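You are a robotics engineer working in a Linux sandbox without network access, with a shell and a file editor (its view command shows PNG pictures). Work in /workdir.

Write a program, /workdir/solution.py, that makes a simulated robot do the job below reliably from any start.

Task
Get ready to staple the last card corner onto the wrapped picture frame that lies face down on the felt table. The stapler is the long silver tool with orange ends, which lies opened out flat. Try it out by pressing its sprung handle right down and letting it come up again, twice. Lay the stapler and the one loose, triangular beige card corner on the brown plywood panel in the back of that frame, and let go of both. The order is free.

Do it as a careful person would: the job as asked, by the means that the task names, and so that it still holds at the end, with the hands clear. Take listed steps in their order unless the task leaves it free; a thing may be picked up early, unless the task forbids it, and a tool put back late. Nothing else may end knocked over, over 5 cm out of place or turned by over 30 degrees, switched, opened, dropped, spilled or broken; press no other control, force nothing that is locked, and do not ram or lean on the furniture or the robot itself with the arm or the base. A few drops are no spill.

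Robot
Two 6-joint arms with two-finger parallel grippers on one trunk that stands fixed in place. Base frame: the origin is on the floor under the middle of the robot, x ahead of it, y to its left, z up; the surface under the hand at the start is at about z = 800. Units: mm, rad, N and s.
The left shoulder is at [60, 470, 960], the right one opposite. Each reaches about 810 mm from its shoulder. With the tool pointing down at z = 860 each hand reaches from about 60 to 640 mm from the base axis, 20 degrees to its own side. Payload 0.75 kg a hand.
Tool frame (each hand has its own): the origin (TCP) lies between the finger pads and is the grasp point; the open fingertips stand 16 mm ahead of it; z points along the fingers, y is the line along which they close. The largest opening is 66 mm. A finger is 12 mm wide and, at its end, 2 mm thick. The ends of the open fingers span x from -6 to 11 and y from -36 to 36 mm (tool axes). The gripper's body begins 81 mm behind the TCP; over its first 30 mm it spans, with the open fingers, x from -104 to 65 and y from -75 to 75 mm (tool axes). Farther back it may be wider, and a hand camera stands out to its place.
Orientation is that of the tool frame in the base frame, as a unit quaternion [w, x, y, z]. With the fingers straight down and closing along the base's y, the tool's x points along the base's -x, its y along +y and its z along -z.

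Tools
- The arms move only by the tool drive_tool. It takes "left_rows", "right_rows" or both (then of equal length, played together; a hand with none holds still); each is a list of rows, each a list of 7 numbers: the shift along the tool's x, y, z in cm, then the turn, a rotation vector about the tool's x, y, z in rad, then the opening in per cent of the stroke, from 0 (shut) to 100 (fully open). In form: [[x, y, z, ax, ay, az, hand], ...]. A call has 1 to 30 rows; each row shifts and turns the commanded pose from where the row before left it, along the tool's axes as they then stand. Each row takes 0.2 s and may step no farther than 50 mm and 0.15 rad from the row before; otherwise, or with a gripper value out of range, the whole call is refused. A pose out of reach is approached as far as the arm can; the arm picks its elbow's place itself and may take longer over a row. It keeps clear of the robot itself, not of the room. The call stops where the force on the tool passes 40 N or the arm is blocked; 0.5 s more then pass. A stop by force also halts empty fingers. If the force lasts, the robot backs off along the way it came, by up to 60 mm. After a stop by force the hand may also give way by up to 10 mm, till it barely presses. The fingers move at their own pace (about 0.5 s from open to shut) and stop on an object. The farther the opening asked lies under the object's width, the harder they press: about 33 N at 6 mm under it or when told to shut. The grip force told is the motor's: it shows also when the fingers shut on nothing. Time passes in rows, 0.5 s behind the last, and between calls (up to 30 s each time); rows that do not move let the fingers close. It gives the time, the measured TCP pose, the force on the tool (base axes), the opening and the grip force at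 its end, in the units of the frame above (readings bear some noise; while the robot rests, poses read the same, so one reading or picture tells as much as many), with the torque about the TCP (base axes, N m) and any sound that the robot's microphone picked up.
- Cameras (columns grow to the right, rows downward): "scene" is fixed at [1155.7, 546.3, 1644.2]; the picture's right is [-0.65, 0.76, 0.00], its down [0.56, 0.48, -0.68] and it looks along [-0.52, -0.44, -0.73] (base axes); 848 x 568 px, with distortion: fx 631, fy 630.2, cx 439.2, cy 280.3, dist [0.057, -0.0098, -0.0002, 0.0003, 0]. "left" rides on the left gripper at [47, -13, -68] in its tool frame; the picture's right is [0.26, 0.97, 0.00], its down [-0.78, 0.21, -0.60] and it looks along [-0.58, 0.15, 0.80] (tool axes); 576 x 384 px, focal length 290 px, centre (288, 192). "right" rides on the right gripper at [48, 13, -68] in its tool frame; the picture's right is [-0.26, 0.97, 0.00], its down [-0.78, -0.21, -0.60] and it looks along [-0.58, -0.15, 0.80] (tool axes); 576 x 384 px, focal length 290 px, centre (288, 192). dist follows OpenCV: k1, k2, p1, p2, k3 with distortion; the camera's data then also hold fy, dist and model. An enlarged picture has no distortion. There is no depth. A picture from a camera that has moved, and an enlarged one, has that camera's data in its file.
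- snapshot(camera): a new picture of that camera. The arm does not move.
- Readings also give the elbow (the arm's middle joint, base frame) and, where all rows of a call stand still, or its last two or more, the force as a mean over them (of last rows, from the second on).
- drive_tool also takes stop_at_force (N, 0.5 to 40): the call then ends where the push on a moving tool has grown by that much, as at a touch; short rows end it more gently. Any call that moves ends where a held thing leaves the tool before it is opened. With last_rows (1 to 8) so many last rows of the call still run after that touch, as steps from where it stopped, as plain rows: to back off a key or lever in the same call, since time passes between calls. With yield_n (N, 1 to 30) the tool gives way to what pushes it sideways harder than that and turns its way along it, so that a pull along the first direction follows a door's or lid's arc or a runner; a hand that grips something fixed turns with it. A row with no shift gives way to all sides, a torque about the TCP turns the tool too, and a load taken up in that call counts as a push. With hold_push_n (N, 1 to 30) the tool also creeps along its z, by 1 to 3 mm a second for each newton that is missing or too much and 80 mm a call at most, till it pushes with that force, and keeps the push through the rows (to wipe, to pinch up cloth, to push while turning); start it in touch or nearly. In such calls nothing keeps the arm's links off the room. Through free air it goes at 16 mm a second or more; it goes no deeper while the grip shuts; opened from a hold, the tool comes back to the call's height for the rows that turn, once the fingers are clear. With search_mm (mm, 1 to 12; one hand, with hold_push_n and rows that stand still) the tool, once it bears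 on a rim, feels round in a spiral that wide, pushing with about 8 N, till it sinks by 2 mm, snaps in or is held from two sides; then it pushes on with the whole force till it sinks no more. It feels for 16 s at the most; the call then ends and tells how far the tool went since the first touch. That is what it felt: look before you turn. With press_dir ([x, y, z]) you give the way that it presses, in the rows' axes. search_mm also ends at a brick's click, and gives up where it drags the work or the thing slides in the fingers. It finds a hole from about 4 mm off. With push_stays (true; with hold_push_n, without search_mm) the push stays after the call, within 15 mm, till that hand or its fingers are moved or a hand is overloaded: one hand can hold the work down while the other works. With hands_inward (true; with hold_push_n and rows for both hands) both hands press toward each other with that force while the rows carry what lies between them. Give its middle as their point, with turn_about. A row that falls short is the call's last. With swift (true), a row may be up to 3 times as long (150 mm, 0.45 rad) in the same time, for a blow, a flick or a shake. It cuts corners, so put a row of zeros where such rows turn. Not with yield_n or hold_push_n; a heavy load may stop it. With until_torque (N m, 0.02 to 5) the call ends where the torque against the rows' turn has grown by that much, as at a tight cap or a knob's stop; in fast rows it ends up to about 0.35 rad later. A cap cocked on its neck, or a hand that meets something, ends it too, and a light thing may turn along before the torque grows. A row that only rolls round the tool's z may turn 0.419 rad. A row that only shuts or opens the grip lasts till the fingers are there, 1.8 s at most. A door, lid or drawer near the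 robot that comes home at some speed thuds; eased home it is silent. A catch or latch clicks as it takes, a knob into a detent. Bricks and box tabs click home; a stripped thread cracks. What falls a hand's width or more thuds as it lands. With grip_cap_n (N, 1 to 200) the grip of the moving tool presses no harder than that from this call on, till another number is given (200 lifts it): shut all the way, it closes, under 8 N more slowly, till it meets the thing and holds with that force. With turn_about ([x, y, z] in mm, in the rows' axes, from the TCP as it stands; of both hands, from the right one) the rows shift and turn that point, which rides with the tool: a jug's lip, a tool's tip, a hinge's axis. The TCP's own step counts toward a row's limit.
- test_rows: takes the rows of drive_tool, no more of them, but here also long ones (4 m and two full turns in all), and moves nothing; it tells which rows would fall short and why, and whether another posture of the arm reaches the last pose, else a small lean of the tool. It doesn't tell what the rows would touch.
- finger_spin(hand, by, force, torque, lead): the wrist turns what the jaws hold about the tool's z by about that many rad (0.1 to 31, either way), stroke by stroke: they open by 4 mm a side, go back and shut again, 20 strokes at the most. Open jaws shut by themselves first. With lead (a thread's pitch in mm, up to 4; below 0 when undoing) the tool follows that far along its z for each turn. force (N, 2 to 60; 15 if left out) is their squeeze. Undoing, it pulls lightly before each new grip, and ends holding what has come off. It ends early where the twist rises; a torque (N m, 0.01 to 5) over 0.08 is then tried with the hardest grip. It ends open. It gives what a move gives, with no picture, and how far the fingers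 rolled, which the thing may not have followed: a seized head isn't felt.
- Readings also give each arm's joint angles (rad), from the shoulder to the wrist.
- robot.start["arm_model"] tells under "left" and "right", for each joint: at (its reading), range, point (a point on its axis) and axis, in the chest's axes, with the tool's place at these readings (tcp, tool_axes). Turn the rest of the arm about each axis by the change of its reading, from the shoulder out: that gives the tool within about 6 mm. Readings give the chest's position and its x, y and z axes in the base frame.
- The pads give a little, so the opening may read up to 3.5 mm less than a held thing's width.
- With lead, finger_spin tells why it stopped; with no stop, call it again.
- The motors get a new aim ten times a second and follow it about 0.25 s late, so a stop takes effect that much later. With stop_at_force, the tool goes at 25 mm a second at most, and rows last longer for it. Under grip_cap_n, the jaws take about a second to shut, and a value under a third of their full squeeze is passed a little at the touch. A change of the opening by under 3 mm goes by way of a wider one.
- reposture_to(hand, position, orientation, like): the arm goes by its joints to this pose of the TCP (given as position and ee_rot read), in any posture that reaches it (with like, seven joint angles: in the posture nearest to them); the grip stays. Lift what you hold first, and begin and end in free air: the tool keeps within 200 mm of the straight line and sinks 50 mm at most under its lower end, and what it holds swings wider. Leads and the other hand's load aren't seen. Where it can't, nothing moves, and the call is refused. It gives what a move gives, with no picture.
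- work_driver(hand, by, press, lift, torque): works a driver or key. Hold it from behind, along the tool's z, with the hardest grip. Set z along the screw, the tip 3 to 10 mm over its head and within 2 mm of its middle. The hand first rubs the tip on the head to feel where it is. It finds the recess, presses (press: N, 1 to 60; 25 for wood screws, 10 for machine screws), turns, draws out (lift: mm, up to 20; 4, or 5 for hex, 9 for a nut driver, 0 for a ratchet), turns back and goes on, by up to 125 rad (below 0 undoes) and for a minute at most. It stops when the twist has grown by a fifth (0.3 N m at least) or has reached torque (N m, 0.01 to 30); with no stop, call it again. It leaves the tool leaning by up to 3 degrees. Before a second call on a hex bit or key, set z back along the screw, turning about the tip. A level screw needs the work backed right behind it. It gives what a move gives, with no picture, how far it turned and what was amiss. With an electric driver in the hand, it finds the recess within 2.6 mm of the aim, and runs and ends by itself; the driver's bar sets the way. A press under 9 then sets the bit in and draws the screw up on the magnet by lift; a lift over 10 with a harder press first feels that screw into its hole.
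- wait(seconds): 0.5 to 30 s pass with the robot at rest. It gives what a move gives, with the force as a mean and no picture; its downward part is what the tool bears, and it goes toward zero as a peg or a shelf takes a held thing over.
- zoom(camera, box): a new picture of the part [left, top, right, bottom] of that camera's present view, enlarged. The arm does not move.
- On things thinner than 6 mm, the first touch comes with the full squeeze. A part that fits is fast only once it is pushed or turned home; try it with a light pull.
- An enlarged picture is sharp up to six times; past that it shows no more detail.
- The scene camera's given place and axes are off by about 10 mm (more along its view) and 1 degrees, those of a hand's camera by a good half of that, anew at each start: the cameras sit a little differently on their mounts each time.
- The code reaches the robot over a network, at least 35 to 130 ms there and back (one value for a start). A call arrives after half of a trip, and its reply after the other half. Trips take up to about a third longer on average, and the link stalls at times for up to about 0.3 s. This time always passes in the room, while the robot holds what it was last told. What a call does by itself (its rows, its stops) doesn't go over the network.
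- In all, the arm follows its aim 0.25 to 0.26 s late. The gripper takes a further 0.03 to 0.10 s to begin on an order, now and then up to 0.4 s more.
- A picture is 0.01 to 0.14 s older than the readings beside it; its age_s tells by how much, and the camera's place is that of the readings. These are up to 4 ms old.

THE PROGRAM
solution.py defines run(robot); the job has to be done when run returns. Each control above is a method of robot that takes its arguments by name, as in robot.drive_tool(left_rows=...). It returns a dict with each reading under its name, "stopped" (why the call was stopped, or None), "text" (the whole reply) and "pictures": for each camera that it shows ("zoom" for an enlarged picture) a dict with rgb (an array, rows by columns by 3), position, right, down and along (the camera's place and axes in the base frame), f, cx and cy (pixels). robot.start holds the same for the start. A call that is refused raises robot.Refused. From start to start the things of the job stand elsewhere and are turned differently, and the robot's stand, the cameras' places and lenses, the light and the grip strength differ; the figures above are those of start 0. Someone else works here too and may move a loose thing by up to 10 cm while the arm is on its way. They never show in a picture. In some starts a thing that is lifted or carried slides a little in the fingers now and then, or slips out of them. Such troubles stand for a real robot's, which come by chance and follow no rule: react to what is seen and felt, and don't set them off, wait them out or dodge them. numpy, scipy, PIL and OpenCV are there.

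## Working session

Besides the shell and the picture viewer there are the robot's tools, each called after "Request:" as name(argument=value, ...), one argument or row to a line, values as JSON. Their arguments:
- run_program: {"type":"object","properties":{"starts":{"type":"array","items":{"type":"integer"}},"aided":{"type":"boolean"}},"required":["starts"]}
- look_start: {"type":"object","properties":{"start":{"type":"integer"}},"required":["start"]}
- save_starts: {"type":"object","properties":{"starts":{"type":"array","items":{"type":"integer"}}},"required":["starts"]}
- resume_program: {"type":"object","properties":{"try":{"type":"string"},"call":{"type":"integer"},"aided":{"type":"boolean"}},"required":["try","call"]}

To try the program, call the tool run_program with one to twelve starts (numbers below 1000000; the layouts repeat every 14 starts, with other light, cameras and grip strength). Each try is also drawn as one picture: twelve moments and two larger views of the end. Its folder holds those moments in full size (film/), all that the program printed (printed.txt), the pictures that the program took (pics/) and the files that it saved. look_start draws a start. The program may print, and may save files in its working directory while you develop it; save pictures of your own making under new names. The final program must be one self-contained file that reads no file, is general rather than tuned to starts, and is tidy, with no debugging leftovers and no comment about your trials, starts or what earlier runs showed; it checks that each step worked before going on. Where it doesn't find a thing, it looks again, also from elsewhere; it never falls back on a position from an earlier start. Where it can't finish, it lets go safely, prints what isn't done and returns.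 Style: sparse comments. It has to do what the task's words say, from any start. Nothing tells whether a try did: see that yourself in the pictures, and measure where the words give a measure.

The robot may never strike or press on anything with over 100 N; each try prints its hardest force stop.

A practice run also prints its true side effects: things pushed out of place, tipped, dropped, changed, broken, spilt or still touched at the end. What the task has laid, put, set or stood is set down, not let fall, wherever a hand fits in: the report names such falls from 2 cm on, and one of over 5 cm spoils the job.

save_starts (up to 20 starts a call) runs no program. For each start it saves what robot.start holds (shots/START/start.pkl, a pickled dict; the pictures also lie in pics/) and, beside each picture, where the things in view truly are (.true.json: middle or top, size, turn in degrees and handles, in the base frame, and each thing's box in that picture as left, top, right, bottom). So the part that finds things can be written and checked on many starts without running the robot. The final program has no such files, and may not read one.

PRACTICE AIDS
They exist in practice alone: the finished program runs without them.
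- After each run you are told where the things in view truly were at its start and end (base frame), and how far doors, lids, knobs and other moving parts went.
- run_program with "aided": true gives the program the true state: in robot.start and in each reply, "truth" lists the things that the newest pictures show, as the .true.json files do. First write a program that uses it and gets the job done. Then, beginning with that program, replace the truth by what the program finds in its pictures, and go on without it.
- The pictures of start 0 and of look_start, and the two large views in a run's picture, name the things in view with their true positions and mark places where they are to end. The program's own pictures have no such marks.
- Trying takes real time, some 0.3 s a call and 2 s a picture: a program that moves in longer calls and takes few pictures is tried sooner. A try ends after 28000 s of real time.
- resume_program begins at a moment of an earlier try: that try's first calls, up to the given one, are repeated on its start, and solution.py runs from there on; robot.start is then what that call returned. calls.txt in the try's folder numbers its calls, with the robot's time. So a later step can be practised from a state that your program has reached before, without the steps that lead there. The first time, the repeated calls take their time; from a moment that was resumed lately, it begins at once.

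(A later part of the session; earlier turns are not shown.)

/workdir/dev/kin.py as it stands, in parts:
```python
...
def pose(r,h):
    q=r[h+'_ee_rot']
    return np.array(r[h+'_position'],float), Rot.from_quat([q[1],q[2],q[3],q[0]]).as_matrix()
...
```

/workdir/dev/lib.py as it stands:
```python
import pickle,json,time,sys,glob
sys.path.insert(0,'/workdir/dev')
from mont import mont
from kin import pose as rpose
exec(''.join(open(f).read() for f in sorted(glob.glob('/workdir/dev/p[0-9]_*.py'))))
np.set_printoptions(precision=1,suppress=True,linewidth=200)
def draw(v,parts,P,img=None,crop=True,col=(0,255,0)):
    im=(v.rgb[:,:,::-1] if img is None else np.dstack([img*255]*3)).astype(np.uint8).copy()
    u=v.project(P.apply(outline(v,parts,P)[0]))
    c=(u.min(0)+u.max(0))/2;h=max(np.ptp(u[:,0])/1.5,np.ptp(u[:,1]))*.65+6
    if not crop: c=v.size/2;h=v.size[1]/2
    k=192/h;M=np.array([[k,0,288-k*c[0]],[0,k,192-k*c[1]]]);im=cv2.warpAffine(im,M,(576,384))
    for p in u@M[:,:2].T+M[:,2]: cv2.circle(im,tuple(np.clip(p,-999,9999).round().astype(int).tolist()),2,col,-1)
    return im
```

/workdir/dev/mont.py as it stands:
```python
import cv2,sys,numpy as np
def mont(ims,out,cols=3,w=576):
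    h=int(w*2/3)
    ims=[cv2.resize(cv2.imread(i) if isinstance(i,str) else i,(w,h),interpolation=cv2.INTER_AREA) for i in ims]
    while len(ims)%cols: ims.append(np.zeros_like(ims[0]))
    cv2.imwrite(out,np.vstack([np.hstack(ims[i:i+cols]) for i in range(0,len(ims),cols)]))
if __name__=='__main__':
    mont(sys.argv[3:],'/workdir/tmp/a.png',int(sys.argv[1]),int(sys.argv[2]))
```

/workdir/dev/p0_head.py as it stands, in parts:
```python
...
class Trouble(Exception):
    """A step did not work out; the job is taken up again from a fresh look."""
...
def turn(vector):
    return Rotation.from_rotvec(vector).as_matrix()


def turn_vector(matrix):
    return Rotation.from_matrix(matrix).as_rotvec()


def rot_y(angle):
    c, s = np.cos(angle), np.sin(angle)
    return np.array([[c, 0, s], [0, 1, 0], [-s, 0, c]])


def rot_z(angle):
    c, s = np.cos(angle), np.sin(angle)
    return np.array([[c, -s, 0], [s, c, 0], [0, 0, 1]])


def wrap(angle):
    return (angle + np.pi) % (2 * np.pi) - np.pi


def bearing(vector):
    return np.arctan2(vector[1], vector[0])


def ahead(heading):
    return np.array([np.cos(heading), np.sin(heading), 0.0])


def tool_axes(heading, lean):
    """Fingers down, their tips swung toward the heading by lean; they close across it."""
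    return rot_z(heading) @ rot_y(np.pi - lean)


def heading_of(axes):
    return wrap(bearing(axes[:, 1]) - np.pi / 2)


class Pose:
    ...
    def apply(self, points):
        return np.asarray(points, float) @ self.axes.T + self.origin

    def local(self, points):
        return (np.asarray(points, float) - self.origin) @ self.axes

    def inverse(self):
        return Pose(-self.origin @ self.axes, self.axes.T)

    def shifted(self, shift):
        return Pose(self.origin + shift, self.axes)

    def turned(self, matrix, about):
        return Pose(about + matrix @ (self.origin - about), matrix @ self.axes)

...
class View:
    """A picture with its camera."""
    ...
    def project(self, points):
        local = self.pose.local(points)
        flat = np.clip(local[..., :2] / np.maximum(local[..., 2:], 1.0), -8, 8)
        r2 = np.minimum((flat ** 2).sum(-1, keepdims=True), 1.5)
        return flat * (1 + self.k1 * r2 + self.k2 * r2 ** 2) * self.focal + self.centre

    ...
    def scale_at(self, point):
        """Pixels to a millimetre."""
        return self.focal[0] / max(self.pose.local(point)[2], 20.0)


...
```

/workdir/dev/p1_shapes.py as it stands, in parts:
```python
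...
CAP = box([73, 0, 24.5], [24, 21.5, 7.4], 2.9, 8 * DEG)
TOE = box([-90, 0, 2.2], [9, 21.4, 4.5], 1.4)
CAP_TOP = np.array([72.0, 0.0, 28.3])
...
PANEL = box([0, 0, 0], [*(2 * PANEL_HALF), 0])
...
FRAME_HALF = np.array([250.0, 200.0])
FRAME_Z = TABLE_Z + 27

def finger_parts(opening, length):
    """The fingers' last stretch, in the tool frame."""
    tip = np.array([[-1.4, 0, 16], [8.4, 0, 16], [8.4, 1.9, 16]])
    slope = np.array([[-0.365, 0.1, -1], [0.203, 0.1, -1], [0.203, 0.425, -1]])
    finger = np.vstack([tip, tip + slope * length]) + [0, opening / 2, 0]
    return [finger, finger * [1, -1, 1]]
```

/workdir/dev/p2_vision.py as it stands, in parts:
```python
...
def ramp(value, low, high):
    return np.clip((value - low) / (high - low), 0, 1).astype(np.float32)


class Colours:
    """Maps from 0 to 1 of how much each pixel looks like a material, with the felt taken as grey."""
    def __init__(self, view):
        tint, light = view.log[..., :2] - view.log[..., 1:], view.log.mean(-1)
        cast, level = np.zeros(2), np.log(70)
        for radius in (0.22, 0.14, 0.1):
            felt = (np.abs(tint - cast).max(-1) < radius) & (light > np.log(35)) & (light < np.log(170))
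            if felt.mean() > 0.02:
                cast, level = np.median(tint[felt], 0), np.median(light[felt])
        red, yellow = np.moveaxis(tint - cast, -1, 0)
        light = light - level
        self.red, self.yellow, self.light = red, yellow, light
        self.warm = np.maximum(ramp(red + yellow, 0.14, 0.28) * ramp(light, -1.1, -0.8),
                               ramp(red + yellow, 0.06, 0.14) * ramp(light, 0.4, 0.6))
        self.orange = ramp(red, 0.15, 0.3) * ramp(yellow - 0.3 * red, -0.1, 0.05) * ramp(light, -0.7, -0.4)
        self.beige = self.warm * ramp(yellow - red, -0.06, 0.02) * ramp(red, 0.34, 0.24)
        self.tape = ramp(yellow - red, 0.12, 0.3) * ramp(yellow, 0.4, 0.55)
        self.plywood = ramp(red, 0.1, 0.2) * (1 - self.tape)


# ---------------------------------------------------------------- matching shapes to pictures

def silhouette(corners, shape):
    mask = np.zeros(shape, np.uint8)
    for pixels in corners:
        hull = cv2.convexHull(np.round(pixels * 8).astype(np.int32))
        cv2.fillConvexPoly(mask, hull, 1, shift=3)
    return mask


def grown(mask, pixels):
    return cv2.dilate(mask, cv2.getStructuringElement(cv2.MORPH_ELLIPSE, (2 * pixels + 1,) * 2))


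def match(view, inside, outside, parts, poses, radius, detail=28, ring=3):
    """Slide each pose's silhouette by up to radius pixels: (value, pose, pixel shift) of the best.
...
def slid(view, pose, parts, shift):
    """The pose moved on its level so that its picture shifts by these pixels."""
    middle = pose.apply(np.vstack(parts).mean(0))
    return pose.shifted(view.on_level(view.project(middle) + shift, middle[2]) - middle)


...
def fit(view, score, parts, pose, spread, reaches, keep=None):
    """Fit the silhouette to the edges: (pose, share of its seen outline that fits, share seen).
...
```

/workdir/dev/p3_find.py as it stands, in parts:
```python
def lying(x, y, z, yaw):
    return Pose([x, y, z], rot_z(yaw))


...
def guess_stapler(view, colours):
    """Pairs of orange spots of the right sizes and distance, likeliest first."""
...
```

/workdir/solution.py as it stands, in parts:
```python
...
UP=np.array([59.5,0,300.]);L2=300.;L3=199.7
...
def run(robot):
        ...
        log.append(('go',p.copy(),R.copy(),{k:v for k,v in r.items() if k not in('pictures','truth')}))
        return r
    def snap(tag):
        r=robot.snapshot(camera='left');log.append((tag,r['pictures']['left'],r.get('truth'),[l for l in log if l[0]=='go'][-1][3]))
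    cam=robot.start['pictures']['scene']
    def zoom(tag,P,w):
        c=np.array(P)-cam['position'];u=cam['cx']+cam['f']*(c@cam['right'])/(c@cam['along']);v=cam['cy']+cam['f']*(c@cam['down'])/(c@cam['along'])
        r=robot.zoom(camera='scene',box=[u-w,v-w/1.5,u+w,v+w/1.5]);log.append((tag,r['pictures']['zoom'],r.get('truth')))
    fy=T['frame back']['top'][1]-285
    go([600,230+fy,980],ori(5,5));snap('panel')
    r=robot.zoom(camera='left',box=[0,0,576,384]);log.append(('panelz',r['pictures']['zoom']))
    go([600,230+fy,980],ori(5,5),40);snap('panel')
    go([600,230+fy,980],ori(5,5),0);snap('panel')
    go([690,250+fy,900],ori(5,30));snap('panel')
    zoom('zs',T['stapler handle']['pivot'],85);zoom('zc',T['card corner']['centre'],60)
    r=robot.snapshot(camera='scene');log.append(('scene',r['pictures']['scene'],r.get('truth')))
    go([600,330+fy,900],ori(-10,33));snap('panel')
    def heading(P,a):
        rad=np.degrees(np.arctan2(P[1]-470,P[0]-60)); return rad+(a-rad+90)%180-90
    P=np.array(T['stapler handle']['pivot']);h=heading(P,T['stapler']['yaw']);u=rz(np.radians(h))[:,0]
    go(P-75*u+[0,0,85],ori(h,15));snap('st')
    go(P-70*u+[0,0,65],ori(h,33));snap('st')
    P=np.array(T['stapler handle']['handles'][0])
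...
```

View /workdir/tmp/a.png

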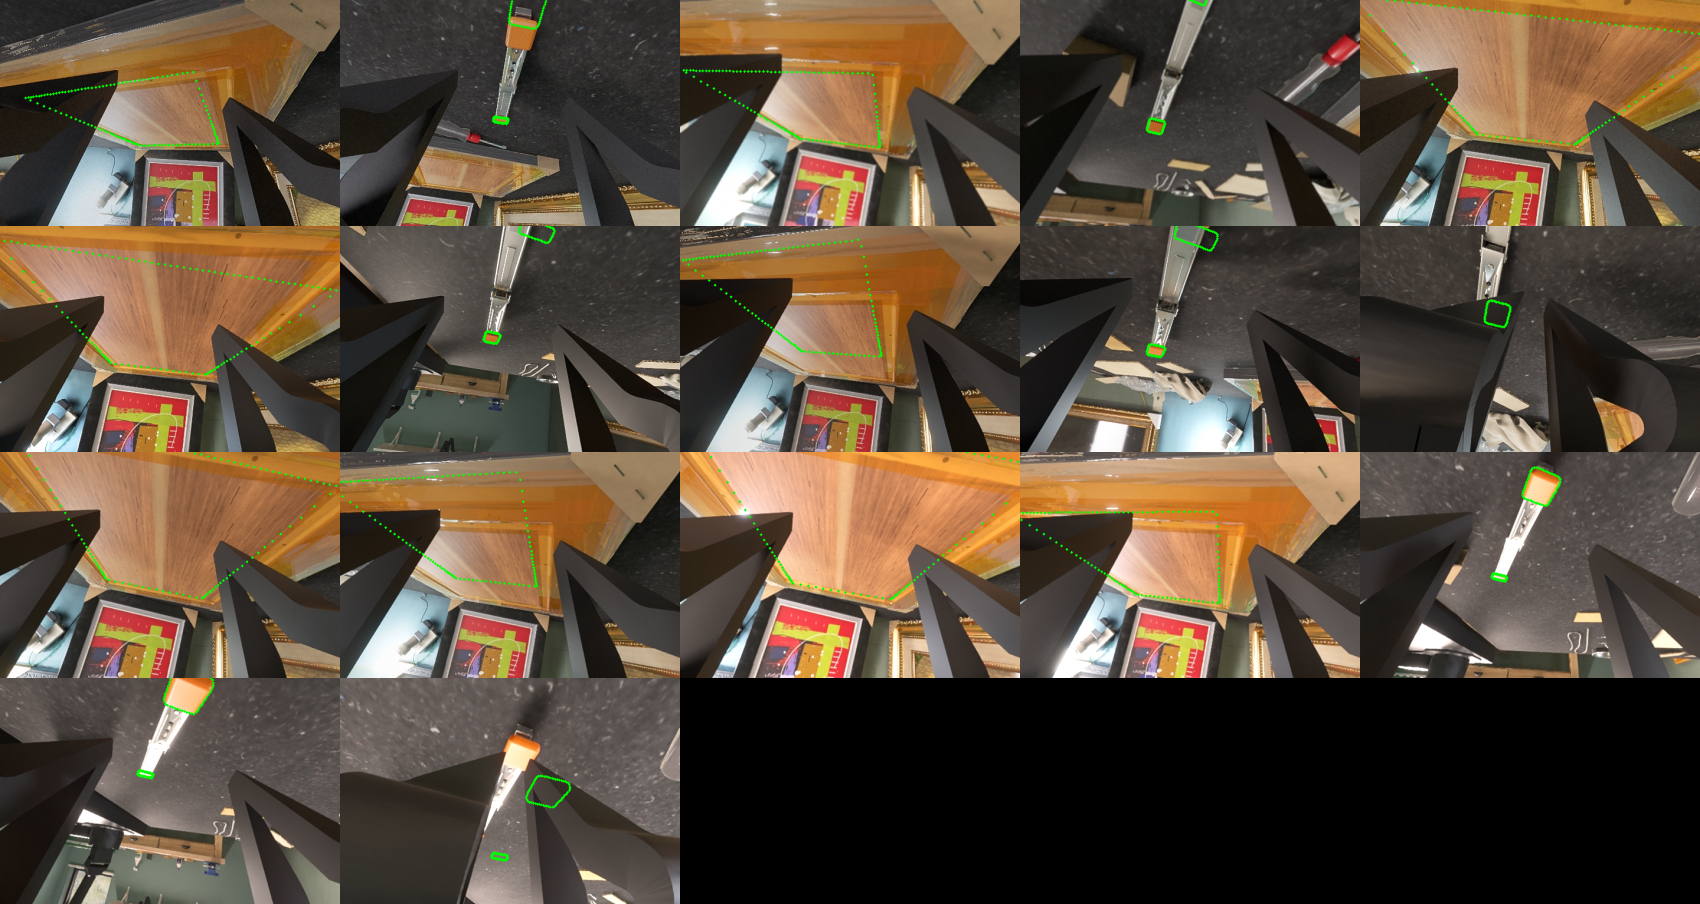

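```bash
cd /workdir; cat > dev/t4.py <<'EOF'
from lib import *
ims=[]
for s in (1,2,3,4,5,6,7,9):
    L=pickle.load(open(f'runs/004_start{s}/log.pkl','rb'));print(s,end=' ')
    for i,l in enumerate([l for l in L if l[0]=='panel']):
        v=View(l[1]);c=Colours(v);tool=Pose(*rpose(l[3],'left'));w=l[3]['left_grip_width']
        if w<5: continue
        dark=ramp(v.rgb[...,0]-.5*v.rgb[...,2],85,50)
        F=finger_parts(w,30);val,_,sh=match(v,dark,1-dark,F,[tool],45,120,4)
        P=tool.shifted(v.pose.axes[:,:2]@sh/v.scale_at(tool.origin))
        P,q,se=fit(v,dark,F,P,(6,6,6,.4,.4,.4),(30,20,12,6,3,3),keep=lambda p:p[:,2]>-13)
        print('%.2f'%(q),tool.local(P.origin),end='')
        if s in(1,7) and i==0: ims.append(draw(v,F,P,crop=False))
    print()
mont(ims,'tmp/a.png',2,576)
EOF
python3 dev/t4.py | sed 's/  */ /g'
```

```text
1 0.97 [-3. 2.4 4.1]1.00 [-2.9 2.8 4.1]1.00 [-3.2 2.6 3.9]1.00 [-3.1 2.2 3.9]
2 0.99 [ 8. -2.2 -6.1]1.00 [ 8.1 -2.2 -7. ]1.00 [ 8.2 -2. -6.5]0.97 [ 7.8 -2.1 -6.6]
3 0.95 [ 2.9 -2.3 -11.1]1.00 [ 2.9 -2. -10.7]0.96 [ 2.5 -2.2 -11.3]0.95 [ 3. -2.3 -11.2]
4 0.95 [ 6.1 -0.7 -9. ]1.00 [ 5.7 -1. -9. ]1.00 [ 6. -0.6 -9.4]0.96 [ 5.9 -0.7 -9.4]
5 1.00 [-4.9 -3.9 3.5]1.00 [-4.6 -4. 2.9]1.00 [-4.8 -3.9 3.4]1.00 [-4.6 -4.1 2.9]
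6 0.94 [ 5.9 -0.6 2.8]1.00 [ 5.4 -0.6 1.2]1.00 [ 5.5 -0.4 2.1]0.95 [ 5.7 -0.2 2.2]
7 1.00 [ 2.1 -6. 2.3]1.00 [ 2. -6.4 2.1]1.00 [ 2.9 -6.4 2.8]1.00 [ 2.6 -6.3 1.6]
9 0.99 [ 3.5 0.6 -2. ]0.99 [ 3.6 0.2 -3.3]0.99 [ 3.5 0.8 -2. ]0.99 [ 3.2 0.7 -1.6]
```

View /workdir/tmp/a.png

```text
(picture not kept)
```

```bash
cd /workdir; ls dev runs; python3 - <<'EOF'
s=open('dev/p2_vision.py').read()
if 'self.dark' not in s:
    s=s.replace("        self.plywood = ramp(red, 0.1, 0.2) * (1 - self.tape)\n","        self.plywood = ramp(red, 0.1, 0.2) * (1 - self.tape)\n        self.dark = ramp(view.rgb[..., 0] - view.rgb[..., 2] / 2, 85, 50)\n")
open('dev/p2_vision.py','w').write(s)
EOF
cat > dev/p4_arm.py <<'EOF'


# ---------------------------------------------------------------- arms

class Arm:
    """One arm. Its poses are true tool poses, as far as the hand camera has told them."""

    STROKE = 66.0
    MAIN_STIFFNESS = np.array([60.0, 230.0, 200.0])   # N m / rad: pan, shoulder, elbow
    WRIST_STIFFNESS = np.array([10.4, 37.0])          # forearm roll, wrist bend

    def __init__(self, robot, name):
        self.robot, self.name = robot, name
        model = robot.start["arm_model"][name]
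        joints = np.array([*np.array(model["point"])[[1, 3, 5]], model["tcp"]])
        self.shoulder = joints[0] + robot.start["chest position"]
        self.upper, self.fore, self.hand = np.linalg.norm(np.diff(joints, axis=0), axis=1)
        self.reach = self.upper + self.fore - 7
        self.twist = np.eye(3)
        # How far the aim has to lead each main joint when it turns back or forth.
        self.lead = np.array([[-4.0, -16.0, -8.0], [4.0, 16.0, 8.0]]) / 1000
        self.read(robot.start)
        self.aim, self.opening = self.reading, self.STROKE
        self.mount = self.reading.inverse() @ View(robot.start["pictures"][name]).pose
        self.calibrated = False

    def read(self, reply):
        w, x, y, z = reply[f"{self.name}_ee_rot"]
        self.reading = Pose(reply[f"{self.name}_position"], Rotation.from_quat([x, y, z, w]).as_matrix())
        self.force = np.array(reply[f"{self.name}_ft_force"])
        self.width = reply[f"{self.name}_grip_width"]
        self.reply = reply  #DEV

    @property
    def pose(self):
        return Pose(self.reading.origin, self.reading.axes @ self.twist)

    def as_read(self, pose):
        return Pose(pose.origin, pose.axes @ self.twist.T)

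    def wrist(self, pose):
        return pose.apply([0, 0, -self.hand]) - self.shoulder

    def forearm(self, angles):
        pan, lift, bend = angles
        axes = rot_z(pan) @ rot_y(lift + bend)
        return Pose(self.shoulder + rot_z(pan) @ rot_y(lift) @ UP * self.upper + axes @ UP * self.fore, axes)

    def split(self, pose):
        """The three main joint angles, and the tool's axes as seen from the forearm."""
        wrist = self.wrist(pose)
        bend = np.arccos(np.clip((wrist @ wrist - self.upper ** 2 - self.fore ** 2)
                                 / (2 * self.upper * self.fore), -1, 0.98))
        lift = (np.arctan2(np.hypot(*wrist[:2]), wrist[2])
                - np.arctan2(self.fore * np.sin(bend), self.upper + self.fore * np.cos(bend)))
        angles = np.array([bearing(wrist), lift, bend])
        return angles, self.forearm(angles).axes.T @ pose.axes

    def join(self, angles, hand_axes):
        return self.forearm(angles) @ Pose(hand_axes @ UP * self.hand, hand_axes)

    def wrist_angles(self, pose):
        axes = self.split(self.as_read(pose))[1]
        return np.array([bearing(axes[:, 2]), np.arccos(axes[2, 2]), np.arctan2(axes[2, 1], -axes[2, 0])])

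    def jacobian(self, angles, hand_axes):
        here = self.join(angles, hand_axes).origin
        return np.column_stack([self.join(angles + d, hand_axes).origin - here for d in np.eye(3) * 1e-4]) * 1e4

    def within_reach(self, pose):
        wrist = self.wrist(self.as_read(pose))
        excess = np.hypot(*wrist[:2]) - np.sqrt(self.reach ** 2 - min(wrist[2] ** 2, 500 ** 2))
        return pose.shifted(-max(excess, 0) * ahead(bearing(wrist)))

    def can_take(self, pose, spare=0):
        roll, bend, spin = self.wrist_angles(pose)
        return (np.linalg.norm(self.wrist(self.as_read(pose))) <= self.reach - spare + 0.1
                and abs(roll) < 2.3 and 0.1 < bend < 2.1 and abs(spin) < 2.9)

    def outward(self, point):
        return bearing(point - self.shoulder)

    def drive(self, aims, **options):
        rows, last = [], self.aim
        for aim in aims:
            shift, rotation = last.local(aim.origin), turn_vector(last.axes.T @ aim.axes)
            count = int(max(np.linalg.norm(shift) / 48, np.linalg.norm(rotation) / 0.145)) + 1
            for i in range(count):
                row = [*(turn(-rotation * i / count) @ shift / count / 10), *(rotation / count)]
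                rows.append([*map(float, row), float(100 * self.opening / self.STROKE)])
            last = aim
        self.aim = last
        for first in range(0, len(rows), 30):
            reply = self.robot.drive_tool(**{f"{self.name}_rows": rows[first:first + 30]}, **options)
            self.read(reply)
            if reply["stopped"]:
                self.aim = self.reading
                raise Trouble(f"the {self.name} arm was stopped: {reply['stopped']}")

    def follow(self, states):
        """Drive through joint states, leading each joint by its friction, and ease off at the end."""
        first = before = self.split(self.reading)[0]
        slack, friction = self.lead.mean(0), (self.lead[1] - self.lead[0]) / 2
        aims = []
        for angles, hand_axes in states:
            sense = np.clip((angles - before) / 0.0015, -1, 1)
            pushed, before = angles + slack + friction * sense, angles
            aims.append(self.join(pushed, hand_axes))
        self.drive(aims + aims[-1:] * 3 + [self.join(angles + slack, hand_axes)])
        reached = self.split(self.reading)[0]
        for joint in np.flatnonzero((np.abs(sense) == 1) & ((reached - first) * sense > 0.003)):
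            side = int(sense[joint] > 0)
            self.lead[side, joint] += 0.5 * np.clip((pushed - reached)[joint] - self.lead[side, joint], -0.005, 0.005)
        dev("follow", sense, 1000 * (pushed - reached), self.reading.origin - self.join(angles, hand_axes).origin)  #DEV

    def path(self, start, goal, pace=30):
        def swing(pose):
            return self.outward(pose.origin) + wrap(heading_of(pose.axes) - self.outward(pose.origin))

        spin = swing(goal) - swing(start)
        rest = turn_vector((rot_z(spin) @ start.axes).T @ goal.axes)
        shift = goal.origin - start.origin
        count = int(max(np.linalg.norm(shift), 270 * np.hypot(spin, np.linalg.norm(rest))) / pace) + 1
        shares = [*(np.arange(0.5, count) / count), 1.0]
        return [self.within_reach(Pose(start.origin + s * shift, rot_z(s * spin) @ start.axes @ turn(s * rest)))
                for s in shares]

    def move(self, *goals, pace=30):
        poses = [self.pose]
        for goal in goals:
            poses += self.path(poses[-1], goal, pace)
        self.follow([self.split(self.as_read(pose)) for pose in poses[1:]])

    def nudge(self, point, tolerance=1.0, tries=4, pace=8):
        """Bring the TCP to a near point with the main joints alone, so that the wrist stays put."""
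        for _ in range(tries):
            error = point - self.reading.origin
            if np.linalg.norm(error) < tolerance:
                break
            angles, hand_axes = self.split(self.reading)
            jacobian = self.jacobian(angles, hand_axes)
            step = jacobian.T @ np.linalg.solve(jacobian @ jacobian.T + 100 * np.eye(3), error)
            count = int(np.linalg.norm(error) / pace) + 1
            self.follow([(angles + step * (i + 1) / count, self.split(self.aim)[1]) for i in range(count)])
            dev("nudge", error, point - self.reading.origin)  #DEV

    def go(self, goal, pace=30, tolerance=1.0):
        self.move(goal, pace=pace)
        self.nudge(self.within_reach(goal).origin, tolerance)

    def bear_down(self, force, hand_axes):
        """Set the joints' aims so that the fingertips push straight down with this force."""
        angles, now = self.split(self.reading)
        forearm, tip = self.forearm(angles), self.pose.apply(FINGERTIP)
        push = -force * UP
        sideways = forearm.axes[:, 1]
        torques = [0.0] + [np.cross(tip - joint, push) @ sideways / 1000
                           for joint in (self.shoulder, forearm.apply([0, 0, -self.fore]))]
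        moment = forearm.axes.T @ np.cross(tip - forearm.origin, push) / 1000
        hinge = np.cross(UP, now[:, 2]) / np.linalg.norm(now[:2, 2])
        give = turn(UP * moment[2] / self.WRIST_STIFFNESS[0]) @ turn(hinge * (moment @ hinge) / self.WRIST_STIFFNESS[1])
        return torques / self.MAIN_STIFFNESS, give @ hand_axes

    def grip(self, opening, **options):
        self.opening = opening
        self.drive([self.aim] * 2, **options)

    def reposture(self, pose):
        pose = self.as_read(pose)
        x, y, z, w = Rotation.from_matrix(pose.axes).as_quat()
        self.read(self.robot.reposture_to(hand=self.name, position=pose.origin.tolist(),
                                          orientation=[float(v) for v in (w, x, y, z)]))
        self.aim = pose

    def view(self):
        view = View(self.robot.snapshot(camera=self.name)["pictures"][self.name])
        view.pose = self.pose @ self.mount
        if self.calibrated:
            fingers = [view.project(self.pose.apply(part)) for part in finger_parts(self.width, 62)]
            view.hidden = grown(silhouette(fingers, view.hidden.shape), 4)
        return view

    def calibrate(self):
        """Find how the camera sits on the hand from the fingertips against a bright ground."""
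        view = self.view()
        dark, fingers = Colours(view).dark, finger_parts(self.width, 30)
        _, _, shift = match(view, dark, 1 - dark, fingers, [self.pose], 50, detail=120, ring=4)
        tool = self.pose.shifted(view.pose.axes[:, :2] @ shift / view.scale_at(self.pose.origin))
        tool, quality, _ = fit(view, dark, fingers, tool, (6, 6, 6, 0.4, 0.4, 0.4), (30, 20, 12, 6, 3, 3),
                               keep=lambda points: points[:, 2] > -13)
        dev("calib", round(quality, 2), self.pose.local(tool.origin))  #DEV
        if quality > 0.7:
            self.mount, self.calibrated = tool.inverse() @ view.pose, True

    def level(self, seen, yaw=None):
        """Correct the hand's orientation by a thing that lies level; gives that thing's true pose."""
        tool = self.pose
        correction = turn(np.cross(seen.axes[:, 2], UP))
        if yaw is not None:
            correction = rot_z(wrap(yaw - seen.yaw)) @ correction
        self.twist = self.reading.axes.T @ correction @ tool.axes
        seen = seen.turned(correction, tool.origin)
        return lying(*seen.origin, seen.yaw)
EOF
grep -q FINGERTIP dev/p1_shapes.py || sed -i 's/^FRAME_Z = TABLE_Z + 27$/&\n\nFINGERTIP = np.array([3.5, 0.0, 16.0])/' dev/p1_shapes.py
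cat > dev/devtools.py <<'EOF'


import pickle
np.set_printoptions(precision=1, suppress=True, linewidth=200)
LOG = open("dev.txt", "w") if __name__ != "lib" else None
def dev(*a):
    print(" ".join(" ".join(str(round(float(x), 2) if isinstance(x, (float, np.floating)) else x) for x in a).split()), file=LOG, flush=True)
def truth(reply):
    t = reply.get("truth") or []
    return {x["name"]: x for x in (t if isinstance(t, list) else t["things"])}
def extra(reply):
    return [l for l in reply["text"].split("\n") if not l.startswith(("left_", "right_", "chest", "time", "left joints", "right joints"))]
EOF
cat > dev/exp.py <<'EOF'


def zoom_on(robot, scene, point, span):
    u, v = scene.project(np.array(point, float)); w = span * scene.scale_at(point) / 2
    return robot.zoom(camera="scene", box=[u - w, v - w / 1.5, u + w, v + w / 1.5])

def run(robot):
    T = truth(robot.start)
    scene = View(robot.start["pictures"]["scene"])
    L, R = Arm(robot, "left"), Arm(robot, "right")
    R.reposture(Pose([330, -470, 1000], tool_axes(0, 0)))
    L.reposture(Pose([420, 300, 1020], tool_axes(0, 0)))
    dev("sync", L.reading.origin - L.aim.origin, L.force)
    P0 = lying(*T["frame back"]["top"], 17 * DEG)
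    L.move(Pose(P0.apply([-260, 40, 150]), tool_axes(5 * DEG, 8 * DEG)))
    L.calibrate()
    v = L.view(); c = Colours(v)
    _, P, sh = match(v, c.plywood, c.tape, [PANEL], [P0 @ lying(0, 0, 0, a * DEG) for a in (-6, -3, 0, 3, 6)], 60, 60)
    P, q, se = fit(v, c.plywood, [PANEL], slid(v, P, [PANEL], sh), (15, 15, 10, 2.5, 2.5, 6), (20, 12, 6, 3, 3))
    P = L.level(P, P0.yaw); dev("panel", q, se, P.origin - P0.origin, turn_vector(L.twist) / DEG)
    S = S0 = lying(*T["stapler handle"]["pivot"][:2], 800, T["stapler"]["yaw"] * DEG)
    def state(tag, at, span=260):
        t = truth(zoom_on(robot, scene, at, span))
        dev(tag, L.pose.origin, L.force, L.width, {k[-6:]: (x["centre"], x.get("now", x.get("tilt"))) for k, x in t.items() if "stapler" in k or "corner" in k}, extra(L.reply))
    def look(S, first=False):
        v = L.view(); c = Colours(v)
        if first: P = guess_stapler(v, c)[0]
        else:
            _, P, sh = match(v, c.orange, 1 - c.orange, [CAP, TOE], [S], 30, 100); P = S.shifted(v.pose.axes[:, :2] @ sh / v.scale_at(S.apply(CAP_TOP)))
        P, q, se = fit(v, c.orange, [CAP, TOE], P, (8, 8, 8, 1.5, 1.5, 4) if first else (4, 4, 4, .7, .7, 1), (12, 6, 3, 3))
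        P = L.level(P); dev("stapler", q, se, P.origin - S0.origin, wrap(P.yaw - S0.yaw) / DEG, turn_vector(L.twist) / DEG)
        return P
    out = L.outward(S.origin); h = out + wrap(2 * (S.yaw - out)) / 2
    L.move(Pose(S.origin - 70 * ahead(h) + 130 * UP, tool_axes(h, 0)))
    S = look(S, True)
    cap = S.apply(CAP_TOP)
    for lean in np.arange(0, 45, 2.5) * DEG:
        ax = tool_axes(h, lean) if abs(h - out) < 40 * DEG else turn(-lean * ahead(out + np.pi / 2)) @ tool_axes(h, 0)
        G = Pose(cap - ax @ FINGERTIP, ax)
        if L.can_take(G.shifted(25 * UP), 8): break
    dev("lean", lean / DEG)
    L.opening = 8
    L.go(G.shifted(25 * UP))
    S = look(S); cap = S.apply(CAP_TOP)
    L.nudge(cap - L.pose.axes @ FINGERTIP + 6 * UP)
    state("above", cap, 150)
    base, hand = L.split(L.reading)[0], L.split(L.aim)[1]
    J = L.jacobian(base, L.split(L.reading)[1]); down = np.linalg.solve(J, -UP)
    lead = np.where(down > 0, L.lead[1], L.lead[0])
    try:
        for d, F in ((3, 0), (6, 0), (8, 2), (10, 5), (12, 8), (14, 12), (16, 16), (16, 20), (16, 24)):
            dq, hx = L.bear_down(F, hand)
            L.drive([L.join(base + down * d + lead + dq, hx)] * 3)
            dev("tip", d, F, S.local(L.pose.apply(FINGERTIP)) - CAP_TOP)
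            state("press", cap, 150)
    except Trouble as e: dev(e)
    L.follow([(base, hand), (base - 15 * down, hand)])
    state("up", cap)
    L.move(L.pose.shifted(20 * UP))
    L.opening = 50
    ax = tool_axes(h, 32 * DEG)
    G = Pose(S.apply([15, 0, 2]) - ax @ [8.4, 0, 16], ax)
    L.go(G.shifted(50 * UP)); L.view()
    L.go(G.shifted(12 * UP), 15); L.nudge(G.origin); L.view()
    state("down", S.origin)
    L.grip(0); state("gripped", S.origin); L.view()
    L.go(L.pose.shifted(20 * UP), 10, 3); state("lift", S.origin)
    L.go(L.pose.shifted(20 * UP), 10, 3); robot.wait(seconds=3); state("lift", S.origin); L.view()
    L.go(L.pose.shifted(-40 * UP), 10, 3); L.grip(50); L.move(L.pose.shifted(60 * UP)); state("put", S.origin)
EOF
cat > dev/build.sh <<'EOF'
#!/bin/bash
# usage: build.sh dev|final|exp
cd /workdir
case $1 in
 exp) cat dev/p[0-4]_*.py dev/devtools.py dev/exp.py > solution.py;;
 dev) cat dev/p[0-9]_*.py dev/devtools.py $2 > solution.py;;
 final) cat dev/p[0-9]_*.py | grep -v '#DEV' > solution.py;;
esac
python3 -m py_compile solution.py
EOF
chmod +x dev/build.sh; dev/build.sh exp
```

```text
dev:
fitdims.py
fitfinger.py
kin.py
lib.py
mont.py
p0_head.py
p1_shapes.py
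p2_vision.py
p3_find.py
sysid.py
t1.py
t2.py
t3.py
t4.py

runs:
002_start0
003_start0
004_start1
004_start2
004_start3
004_start4
004_start5
004_start6
004_start7
004_start9
```

Request:
run_program(
  starts=[3],
  aided=true,
)

```text
start 3: the program ran to its end; ended at 107 s after 81 calls; force stops 0; side effects: none; picture: runs/005_start3/film.png
truly, at the start (base frame, mm): stapler handle middle [408.0, 92.0, 822.0], turned to -0.0 degrees (shut 0.0, open 8.0); stapler middle [422.0, 80.0, 805.0], turned 137.0 degrees; frame back top [860.0, 285.0, 821.0], turned -73.0 degrees; card corner middle [312.0, 29.0, 813.0], turned 170.0 degrees; stapler base middle [491.0, 14.0, 802.0], turned to 0.0 degrees (shut 170.0, open 0.0); cardboard strip middle [549.0, -165.0, 801.0], turned -90.0 degrees; screwdriver middle [579.0, 136.0, 812.0], turned 3.0 degrees; screwdriver shaft middle [578.0, 190.0, 811.0], turned 3.0 degrees; picture hanger middle [580.0, -299.0, 807.0], turned 30.0 degrees; hanging cord middle [522.0, -367.0, 802.0]; cardboard strip middle [720.0, -93.0, 801.0], turned -90.0 degrees; picture hanger middle [591.0, -357.0, 807.0], turned -15.0 degrees
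truly, at the end (base frame, mm): stapler handle middle [441.0, 171.0, 822.0], turned to -0.0 degrees (shut 0.0, open 8.0); stapler middle [448.0, 154.0, 805.0], turned 114.0 degrees; frame back top [860.0, 285.0, 821.0], turned -73.0 degrees; card corner middle [312.0, 29.0, 813.0], turned 170.0 degrees; stapler base middle [487.0, 67.0, 802.0], turned to 0.0 degrees (shut 170.0, open 0.0); screwdriver middle [579.0, 136.0, 812.0], turned 3.0 degrees; screwdriver shaft middle [578.0, 190.0, 811.0], turned 3.0 degrees; cardboard strip middle [549.0, -165.0, 801.0], turned -90.0 degrees; hanging cord middle [522.0, -367.0, 802.0]; cardboard strip middle [720.0, -93.0, 801.0], turned -90.0 degrees; wood screw middle [596.0, -448.0, 806.0], turned 25.0 degrees; wood screw middle [602.0, -427.0, 806.0], turned -50.0 degrees; screw tin middle [608.0, -442.0, 807.0], turned -90.0 degrees; wood screw middle [613.0, -430.0, 806.0], turned 102.0 degrees; picture hanger middle [591.0, -357.0, 807.0], turned -15.0 degrees; wood screw middle [620.0, -460.0, 806.0], turned -179.0 degrees
truly, parts that move: stapler handle turns from 0 (shut) to 8 (open) degrees: -0 at the start, -0 to -0 on the way, -0 at the end; stapler base turns from 170 (shut) to 0 (open) degrees: 0 at the start, 0 to 0 on the way, 0 at the end
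```

```bash
cd /workdir; D=$(ls -d runs/* | tail -1); sed "s/\.0\b//g; s/'//g" $D/dev.txt | cut -c1-230; ls $D/pics | grep png | tr '\n' ' '
```

```text
sync [-1.3 -0.8 -0.1] [ 1.6 -0.4 5.9]
follow [ 0.9 1. -1. ] [ 1.5 1.4 -21. ] [ -1. 1.8 -12.6]
calib 0.95 [ 2.8 -2.1 -10.9]
panel 0.67 0.78 [-5.7 -4.8 -4.4] [-1.9 -0.9 -2.1]
follow [-1. 0.6 1. ] [ -1.9 -20.5 0.1] [ -3.5 2.3 -16.4]
stapler 0.98 1 [-3.1 0. 1.5] 0.24 [-1.9 -0.5 -2.1]
lean 0
follow [-0.5 1. 1. ] [-1.6 -2.4 -2.9] [ -3. 2.9 -10.2]
follow [ 0.2 -1. -1. ] [ 1.5 -31.2 -13.3] [-1.5 1.6 -8.4]
nudge [ 3. -2.9 10.2] [ 1.1 -2. 8.3]
follow [-0.3 -1. -0.8] [ -2. -32.1 -7.6] [ 0.2 0.9 -7.4]
nudge [ 1.1 -2. 8.3] [ 0. -1. 7.3]
follow [-0.8 -1. 1. ] [ -3.2 -31.3 -1.8] [-1.9 2.4 -8.9]
nudge [ 0. -1. 7.3] [ 2.1 -2.5 8.9]
follow [-0.1 -1. -1. ] [ -1. -30.5 -12.1] [-0.5 0.6 -7.3]
nudge [ 2.1 -2.5 8.9] [ 0.3 -0.7 7.2]
stapler 0 0.85 [9.3 5.2 7.7] 0.24 [-1.9 -0.5 -2.1]
follow [ 1. 1. -1.] [ 1.4 -6.5 -12. ] [-0.2 2. -8.8]
nudge [12.9 4.4 -5.6] [ 0.3 -3.2 8.9]
follow [-1. -1. -0.7] [ -4.3 -32.6 -4.1] [ 0.5 0.5 -6.8]
nudge [ 0.3 -3.2 8.9] [-0.3 -0.8 6.8]
follow [-1. -1. 1.] [ -0.7 -31.1 1.8] [-0.9 -0.4 -7.4]
nudge [-0.3 -0.8 6.8] [1. 0.4 7.4]
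follow [ 1. -1. 1.] [ 3.4 -31.8 3.8] [-0.6 0.5 -7.3]
nudge [1. 0.4 7.4] [ 1.4 -1. 7.3]
above [407.8 105.6 850.7] [ 3.6 -3.3 1.3] 7.8 {handle: ([441, 171, 822], -0), tapler: ([448, 154, 805], 0), corner: ([312, 29, 813], 0), r base: ([487, 67, 802], 0)} []
tip 3 0 [ 3.2 1. -11. ]
press [406.5 105.7 840.8] [-11.6 12.5 1.2] 7.8 {handle: ([441, 171, 822], -0), tapler: ([448, 154, 805], 0), corner: ([312, 29, 813], 0), r base: ([487, 67, 802], 0)} []
tip 6 0 [ 3.2 0.9 -13.4]
press [406.6 105.8 838.4] [-10.3 11.5 2.9] 7.8 {handle: ([441, 171, 822], -0), tapler: ([448, 154, 805], 0), corner: ([312, 29, 813], 0), r base: ([487, 67, 802], 0)} []
tip 8 2 [ 3.3 1. -17.8]
press [406.5 105.7 834. ] [-9.2 9.4 3. ] 7.8 {handle: ([441, 171, 822], -0), tapler: ([448, 154, 805], 0), corner: ([312, 29, 813], 0), r base: ([487, 67, 802], 0)} []
tip 10 5 [ 5.3 0.8 -24.1]
press [405.3 107.1 827.6] [-6.8 6.4 3.2] 7.8 {handle: ([441, 171, 822], -0), tapler: ([448, 154, 805], 0), corner: ([312, 29, 813], 0), r base: ([487, 67, 802], 0)} []
tip 12 8 [ 6.8 0.4 -30. ]
press [404.6 108.2 821.7] [-5.3 4.1 4.7] 7.8 {handle: ([441, 171, 822], -0), tapler: ([448, 154, 805], 0), corner: ([312, 29, 813], 0), r base: ([487, 67, 802], 0)} []
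tip 14 12 [ 8.5 0.2 -34.9]
press [403.6 109.4 816.7] [-1.6 1.4 9.4] 7.8 {handle: ([441, 171, 822], -0), tapler: ([448, 154, 805], 0), corner: ([312, 29, 813], 0), r base: ([487, 67, 802], 0)} []
tip 16 16 [ 8.5 0.1 -35. ]
press [403.6 109.4 816.6] [-1.6 2.5 14.6] 7.8 {handle: ([441, 171, 822], -0), tapler: ([448, 154, 805], 0), corner: ([312, 29, 813], 0), r base: ([487, 67, 802], 0)} []
tip 16 20 [ 8.5 0.1 -35.1]
press [403.6 109.4 816.5] [-9.3 7.1 16.3] 7.8 {handle: ([441, 171, 822], -0), tapler: ([448, 154, 805], 0), corner: ([312, 29, 813], 0), r base: ([487, 67, 802], 0)} []
tip 16 24 [ 8.4 0.1 -35.2]
press [403.7 109.4 816.4] [-3.7 2.4 22.9] 7.8 {handle: ([441, 171, 822], -0), tapler: ([448, 154, 805], 0), corner: ([312, 29, 813], 0), r base: ([487, 67, 802], 0)} []
follow [ 0. -1. 1.] [ -1.1 -50.9 7.2] [ -0.7 1.6 -15.9]
up [406.6 107.3 849.8] [ 3.5 -4. -3.8] 7.8 {handle: ([441, 171, 822], -0), tapler: ([448, 154, 805], 0), corner: ([312, 29, 813], 0), r base: ([487, 67, 802], 0)} []
follow [ 0. -1. -1.] [ -0.6 -42.7 -6.7] [ 0. 0.5 -10.7]
follow [-0. -1. 1.] [ -3.4 -49.9 4. ] [ -1.1 3.7 -17.7]
follow [-0.7 -1. -0.2] [ -3. -49.3 -4.3] [ -1.5 2.9 -16.1]
nudge [ 1.1 -3.7 17.7] [ 1. -2.9 15.7]
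follow [-0.5 -1. 0. ] [ -2.8 -46.1 -5.4] [ -1.6 2. -13.3]
nudge [ 1. -2.9 15.7] [ 1.4 -1.9 13. ]
follow [-0.2 -1. -0.1] [ -0.7 -48.6 -3.2] [ -0.8 2.3 -12.6]
nudge [ 1.4 -1.9 13. ] [ 0.5 -3.3 12.8]
follow [-1. -1. -0.6] [ -4.9 -47. -9.5] [ -1.4 2. -12.4]
nudge [ 0.5 -3.3 12.8] [ 1.8 -1.5 12.2]
follow [-0.3 1. 1. ] [-2.2 -4.9 2.7] [-0.6 2.3 -7.8]
follow [-0.7 -1. -0.3] [ -3.2 -38.6 -7.6] [-1.5 2.1 -7.9]
nudge [ 0.6 -2.3 7.8] [ 1.6 -2.1 7.9]
follow [-0.2 -1. -0.9] [ 0.4 -37.8 -9.3] [-0.7 2. -6.9]
nudge [ 1.6 -2.1 7.9] [ 0.2 -2.5 6.8]
follow [-1. -1. -0.9] [ -2.2 -37.3 -11.9] [-1.3 2.6 -7.6]
nudge [ 0.2 -2.5 6.8] [ 1.9 -1.6 7.3]
follow [ 0.3 -1. -1. ] [ 0.8 -37.7 -10.1] [-0.8 1.2 -6.6]
nudge [ 1.9 -1.6 7.3] [ 1.1 -0.7 6.4]
follow [ 0.4 1. -1. ] [-0.4 -5.3 -9.8] [-0.8 2.5 -6.8]
nudge [ 1.1 -0.7 -5.6] [ 1. -2.7 6.9]
follow [-1. -1. -1.] [ -3.9 -36. -8.6] [ 0.1 1.7 -5.4]
nudge [ 1. -2.7 6.9] [-0.3 -1.1 4.9]
follow [-1. -1. 1.] [ -1.1 -36.1 0.6] [-2. 1.2 -6.5]
nudge [-0.3 -1.1 4.9] [ 1.9 -1. 6.3]
follow [ 0.8 -1. -1. ] [ 2.5 -35.8 -11.2] [-1.8 0.2 -5.8]
nudge [ 1.9 -1. 6.3] [ 1.7 -0.5 5.8]
down [445.6 69.8 821.9] [ 2.7 -3.4 0.1] 49.6 {handle: ([441, 171, 822], -0), tapler: ([448, 154, 805], 0), corner: ([312, 29, 813], 0), r base: ([487, 67, 802], 0)} []
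gripped [445.3 70.2 821.5] [ 7.1 -6.3 -0.9] 0 {handle: ([441, 171, 822], -0), tapler: ([448, 154, 805], 0), corner: ([312, 29, 813], 0), r base: ([487, 67, 802], 0)} []
follow [ 0. -1. -1.] [ 0.8 -48.6 -12.6] [ -2.8 1.9 -13.3]
follow [ 0.4 -1. -0.2] [ 2.9 -51.7 -4.9] [ -2. 1.5 -12.5]
nudge [ 2.8 -1.9 13.3] [ 2.3 -2.5 12.9]
follow [-0.1 -1. -0.4] [ 0.2 -47.2 -9.1] [ -1.9 2.1 -11. ]
nudge [ 2.3 -2.5 12.9] [ 2.5 -2. 11. ]
follow [ 0.2 -1. -0.7] [ 1.1 -48. -7.9] [-0.4 1.5 -8.9]
nudge [ 2.5 -2. 11. ] [ 0.6 -1.7 8.9]
follow [-0.5 -1. 0.5] [ 0.4 -46.6 -0.2] [-0.7 1.7 -8.4]
nudge [ 0.6 -1.7 8.9] [ 1.5 -1.3 8.5]
lift [443.8 71.5 833. ] [ 6.9 -6.9 -1.4] 0 {handle: ([441, 171, 822], -0), tapler: ([448, 154, 805], 0), corner: ([312, 29, 813], 0), r base: ([487, 67, 802], 0)} []
follow [ 0. -1. -1.] [ -0.5 -48.1 -11.3] [-1.5 1.2 -9.5]
follow [ 0.1 -1. 0.1] [ 1.2 -47.5 -7.6] [-1.2 1.2 -8.4]
nudge [ 1.5 -1.2 9.5] [ 0.8 -1.9 8.5]
follow [-0.5 -1. -0.2] [ -0. -47.5 -5.1] [-1.2 0. -6. ]
nudge [ 0.8 -1.9 8.5] [ 2.2 -0.7 6.6]
follow [ 1. -1. -1.] [ 4.2 -44. -13.2] [-1.1 1.3 -4. ]
nudge [ 2.2 -0.7 6.6] [ 0.9 -1.9 4.1]
follow [-0.8 -1. -1. ] [ -0.8 -44.9 -8.4] [-0.7 -1. -1.3]
nudge [ 0.9 -1.9 4.1] [1.2 2. 1.1]
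lift [442.6 69.5 851.9] [ 3.8 -6.2 0.2] 0 {handle: ([441, 171, 822], -0), tapler: ([448, 154, 805], 0), corner: ([312, 29, 813], 0), r base: ([487, 67, 802], 0)} []
follow [0. 1. 0.8] [-1.7 19.4 0.2] [1. 0.3 7.7]
follow [-1. 1. -1.] [-2.3 18.8 -8.3] [ 1.1 -0.4 6.9]
nudge [-1. -0.3 -7.7] [-2.3 1.3 -7.7]
follow [-0.4 1. 0.7] [-3.8 20.4 2.7] [ 1.9 -0.3 6.8]
nudge [-2.3 1.3 -7.7] [-2.6 1.4 -7.6]
follow [-0.5 1. 1. ] [-0.5 20.2 5. ] [ 1.5 -1.2 7.1]
nudge [-2.6 1.4 -7.6] [-2.6 1.4 -7.6]
follow [-0.5 1. 1. ] [-2.2 20.3 4.9] [ 2.2 -0.5 7.1]
nudge [-2.6 1.4 -7.6] [-2.5 1.4 -7.6]
follow [ 0. -1. -1.] [ 1.6 -46.8 -13.1] [-1.5 0.7 -4.6]
put [445.1 69.4 875.8] [ 4.6 -6.4 -0.8] 49.6 {handle: ([441, 171, 822], -0), tapler: ([448, 154, 805], 0), corner: ([312, 29, 813], 0), r base: ([487, 67, 802], 0)} []
000_left.png 000_right.png 000_scene.png 005_left.png 006_left.png 008_left.png 016_left.png 022_zoom.png 024_zoom.png 027_zoom.png 029_zoom.png 031_zoom.png 033_zoom.png 036_zoom.png 038_zoom.png 040_zoom.png 042_zoom.png 045_zoom.png 054_left.png 066_left.png 067_zoom.png 069_zoom.png 070_left.png 078_zoom.png 087_zoom.png 088_left.png 098_zoom.png 
```

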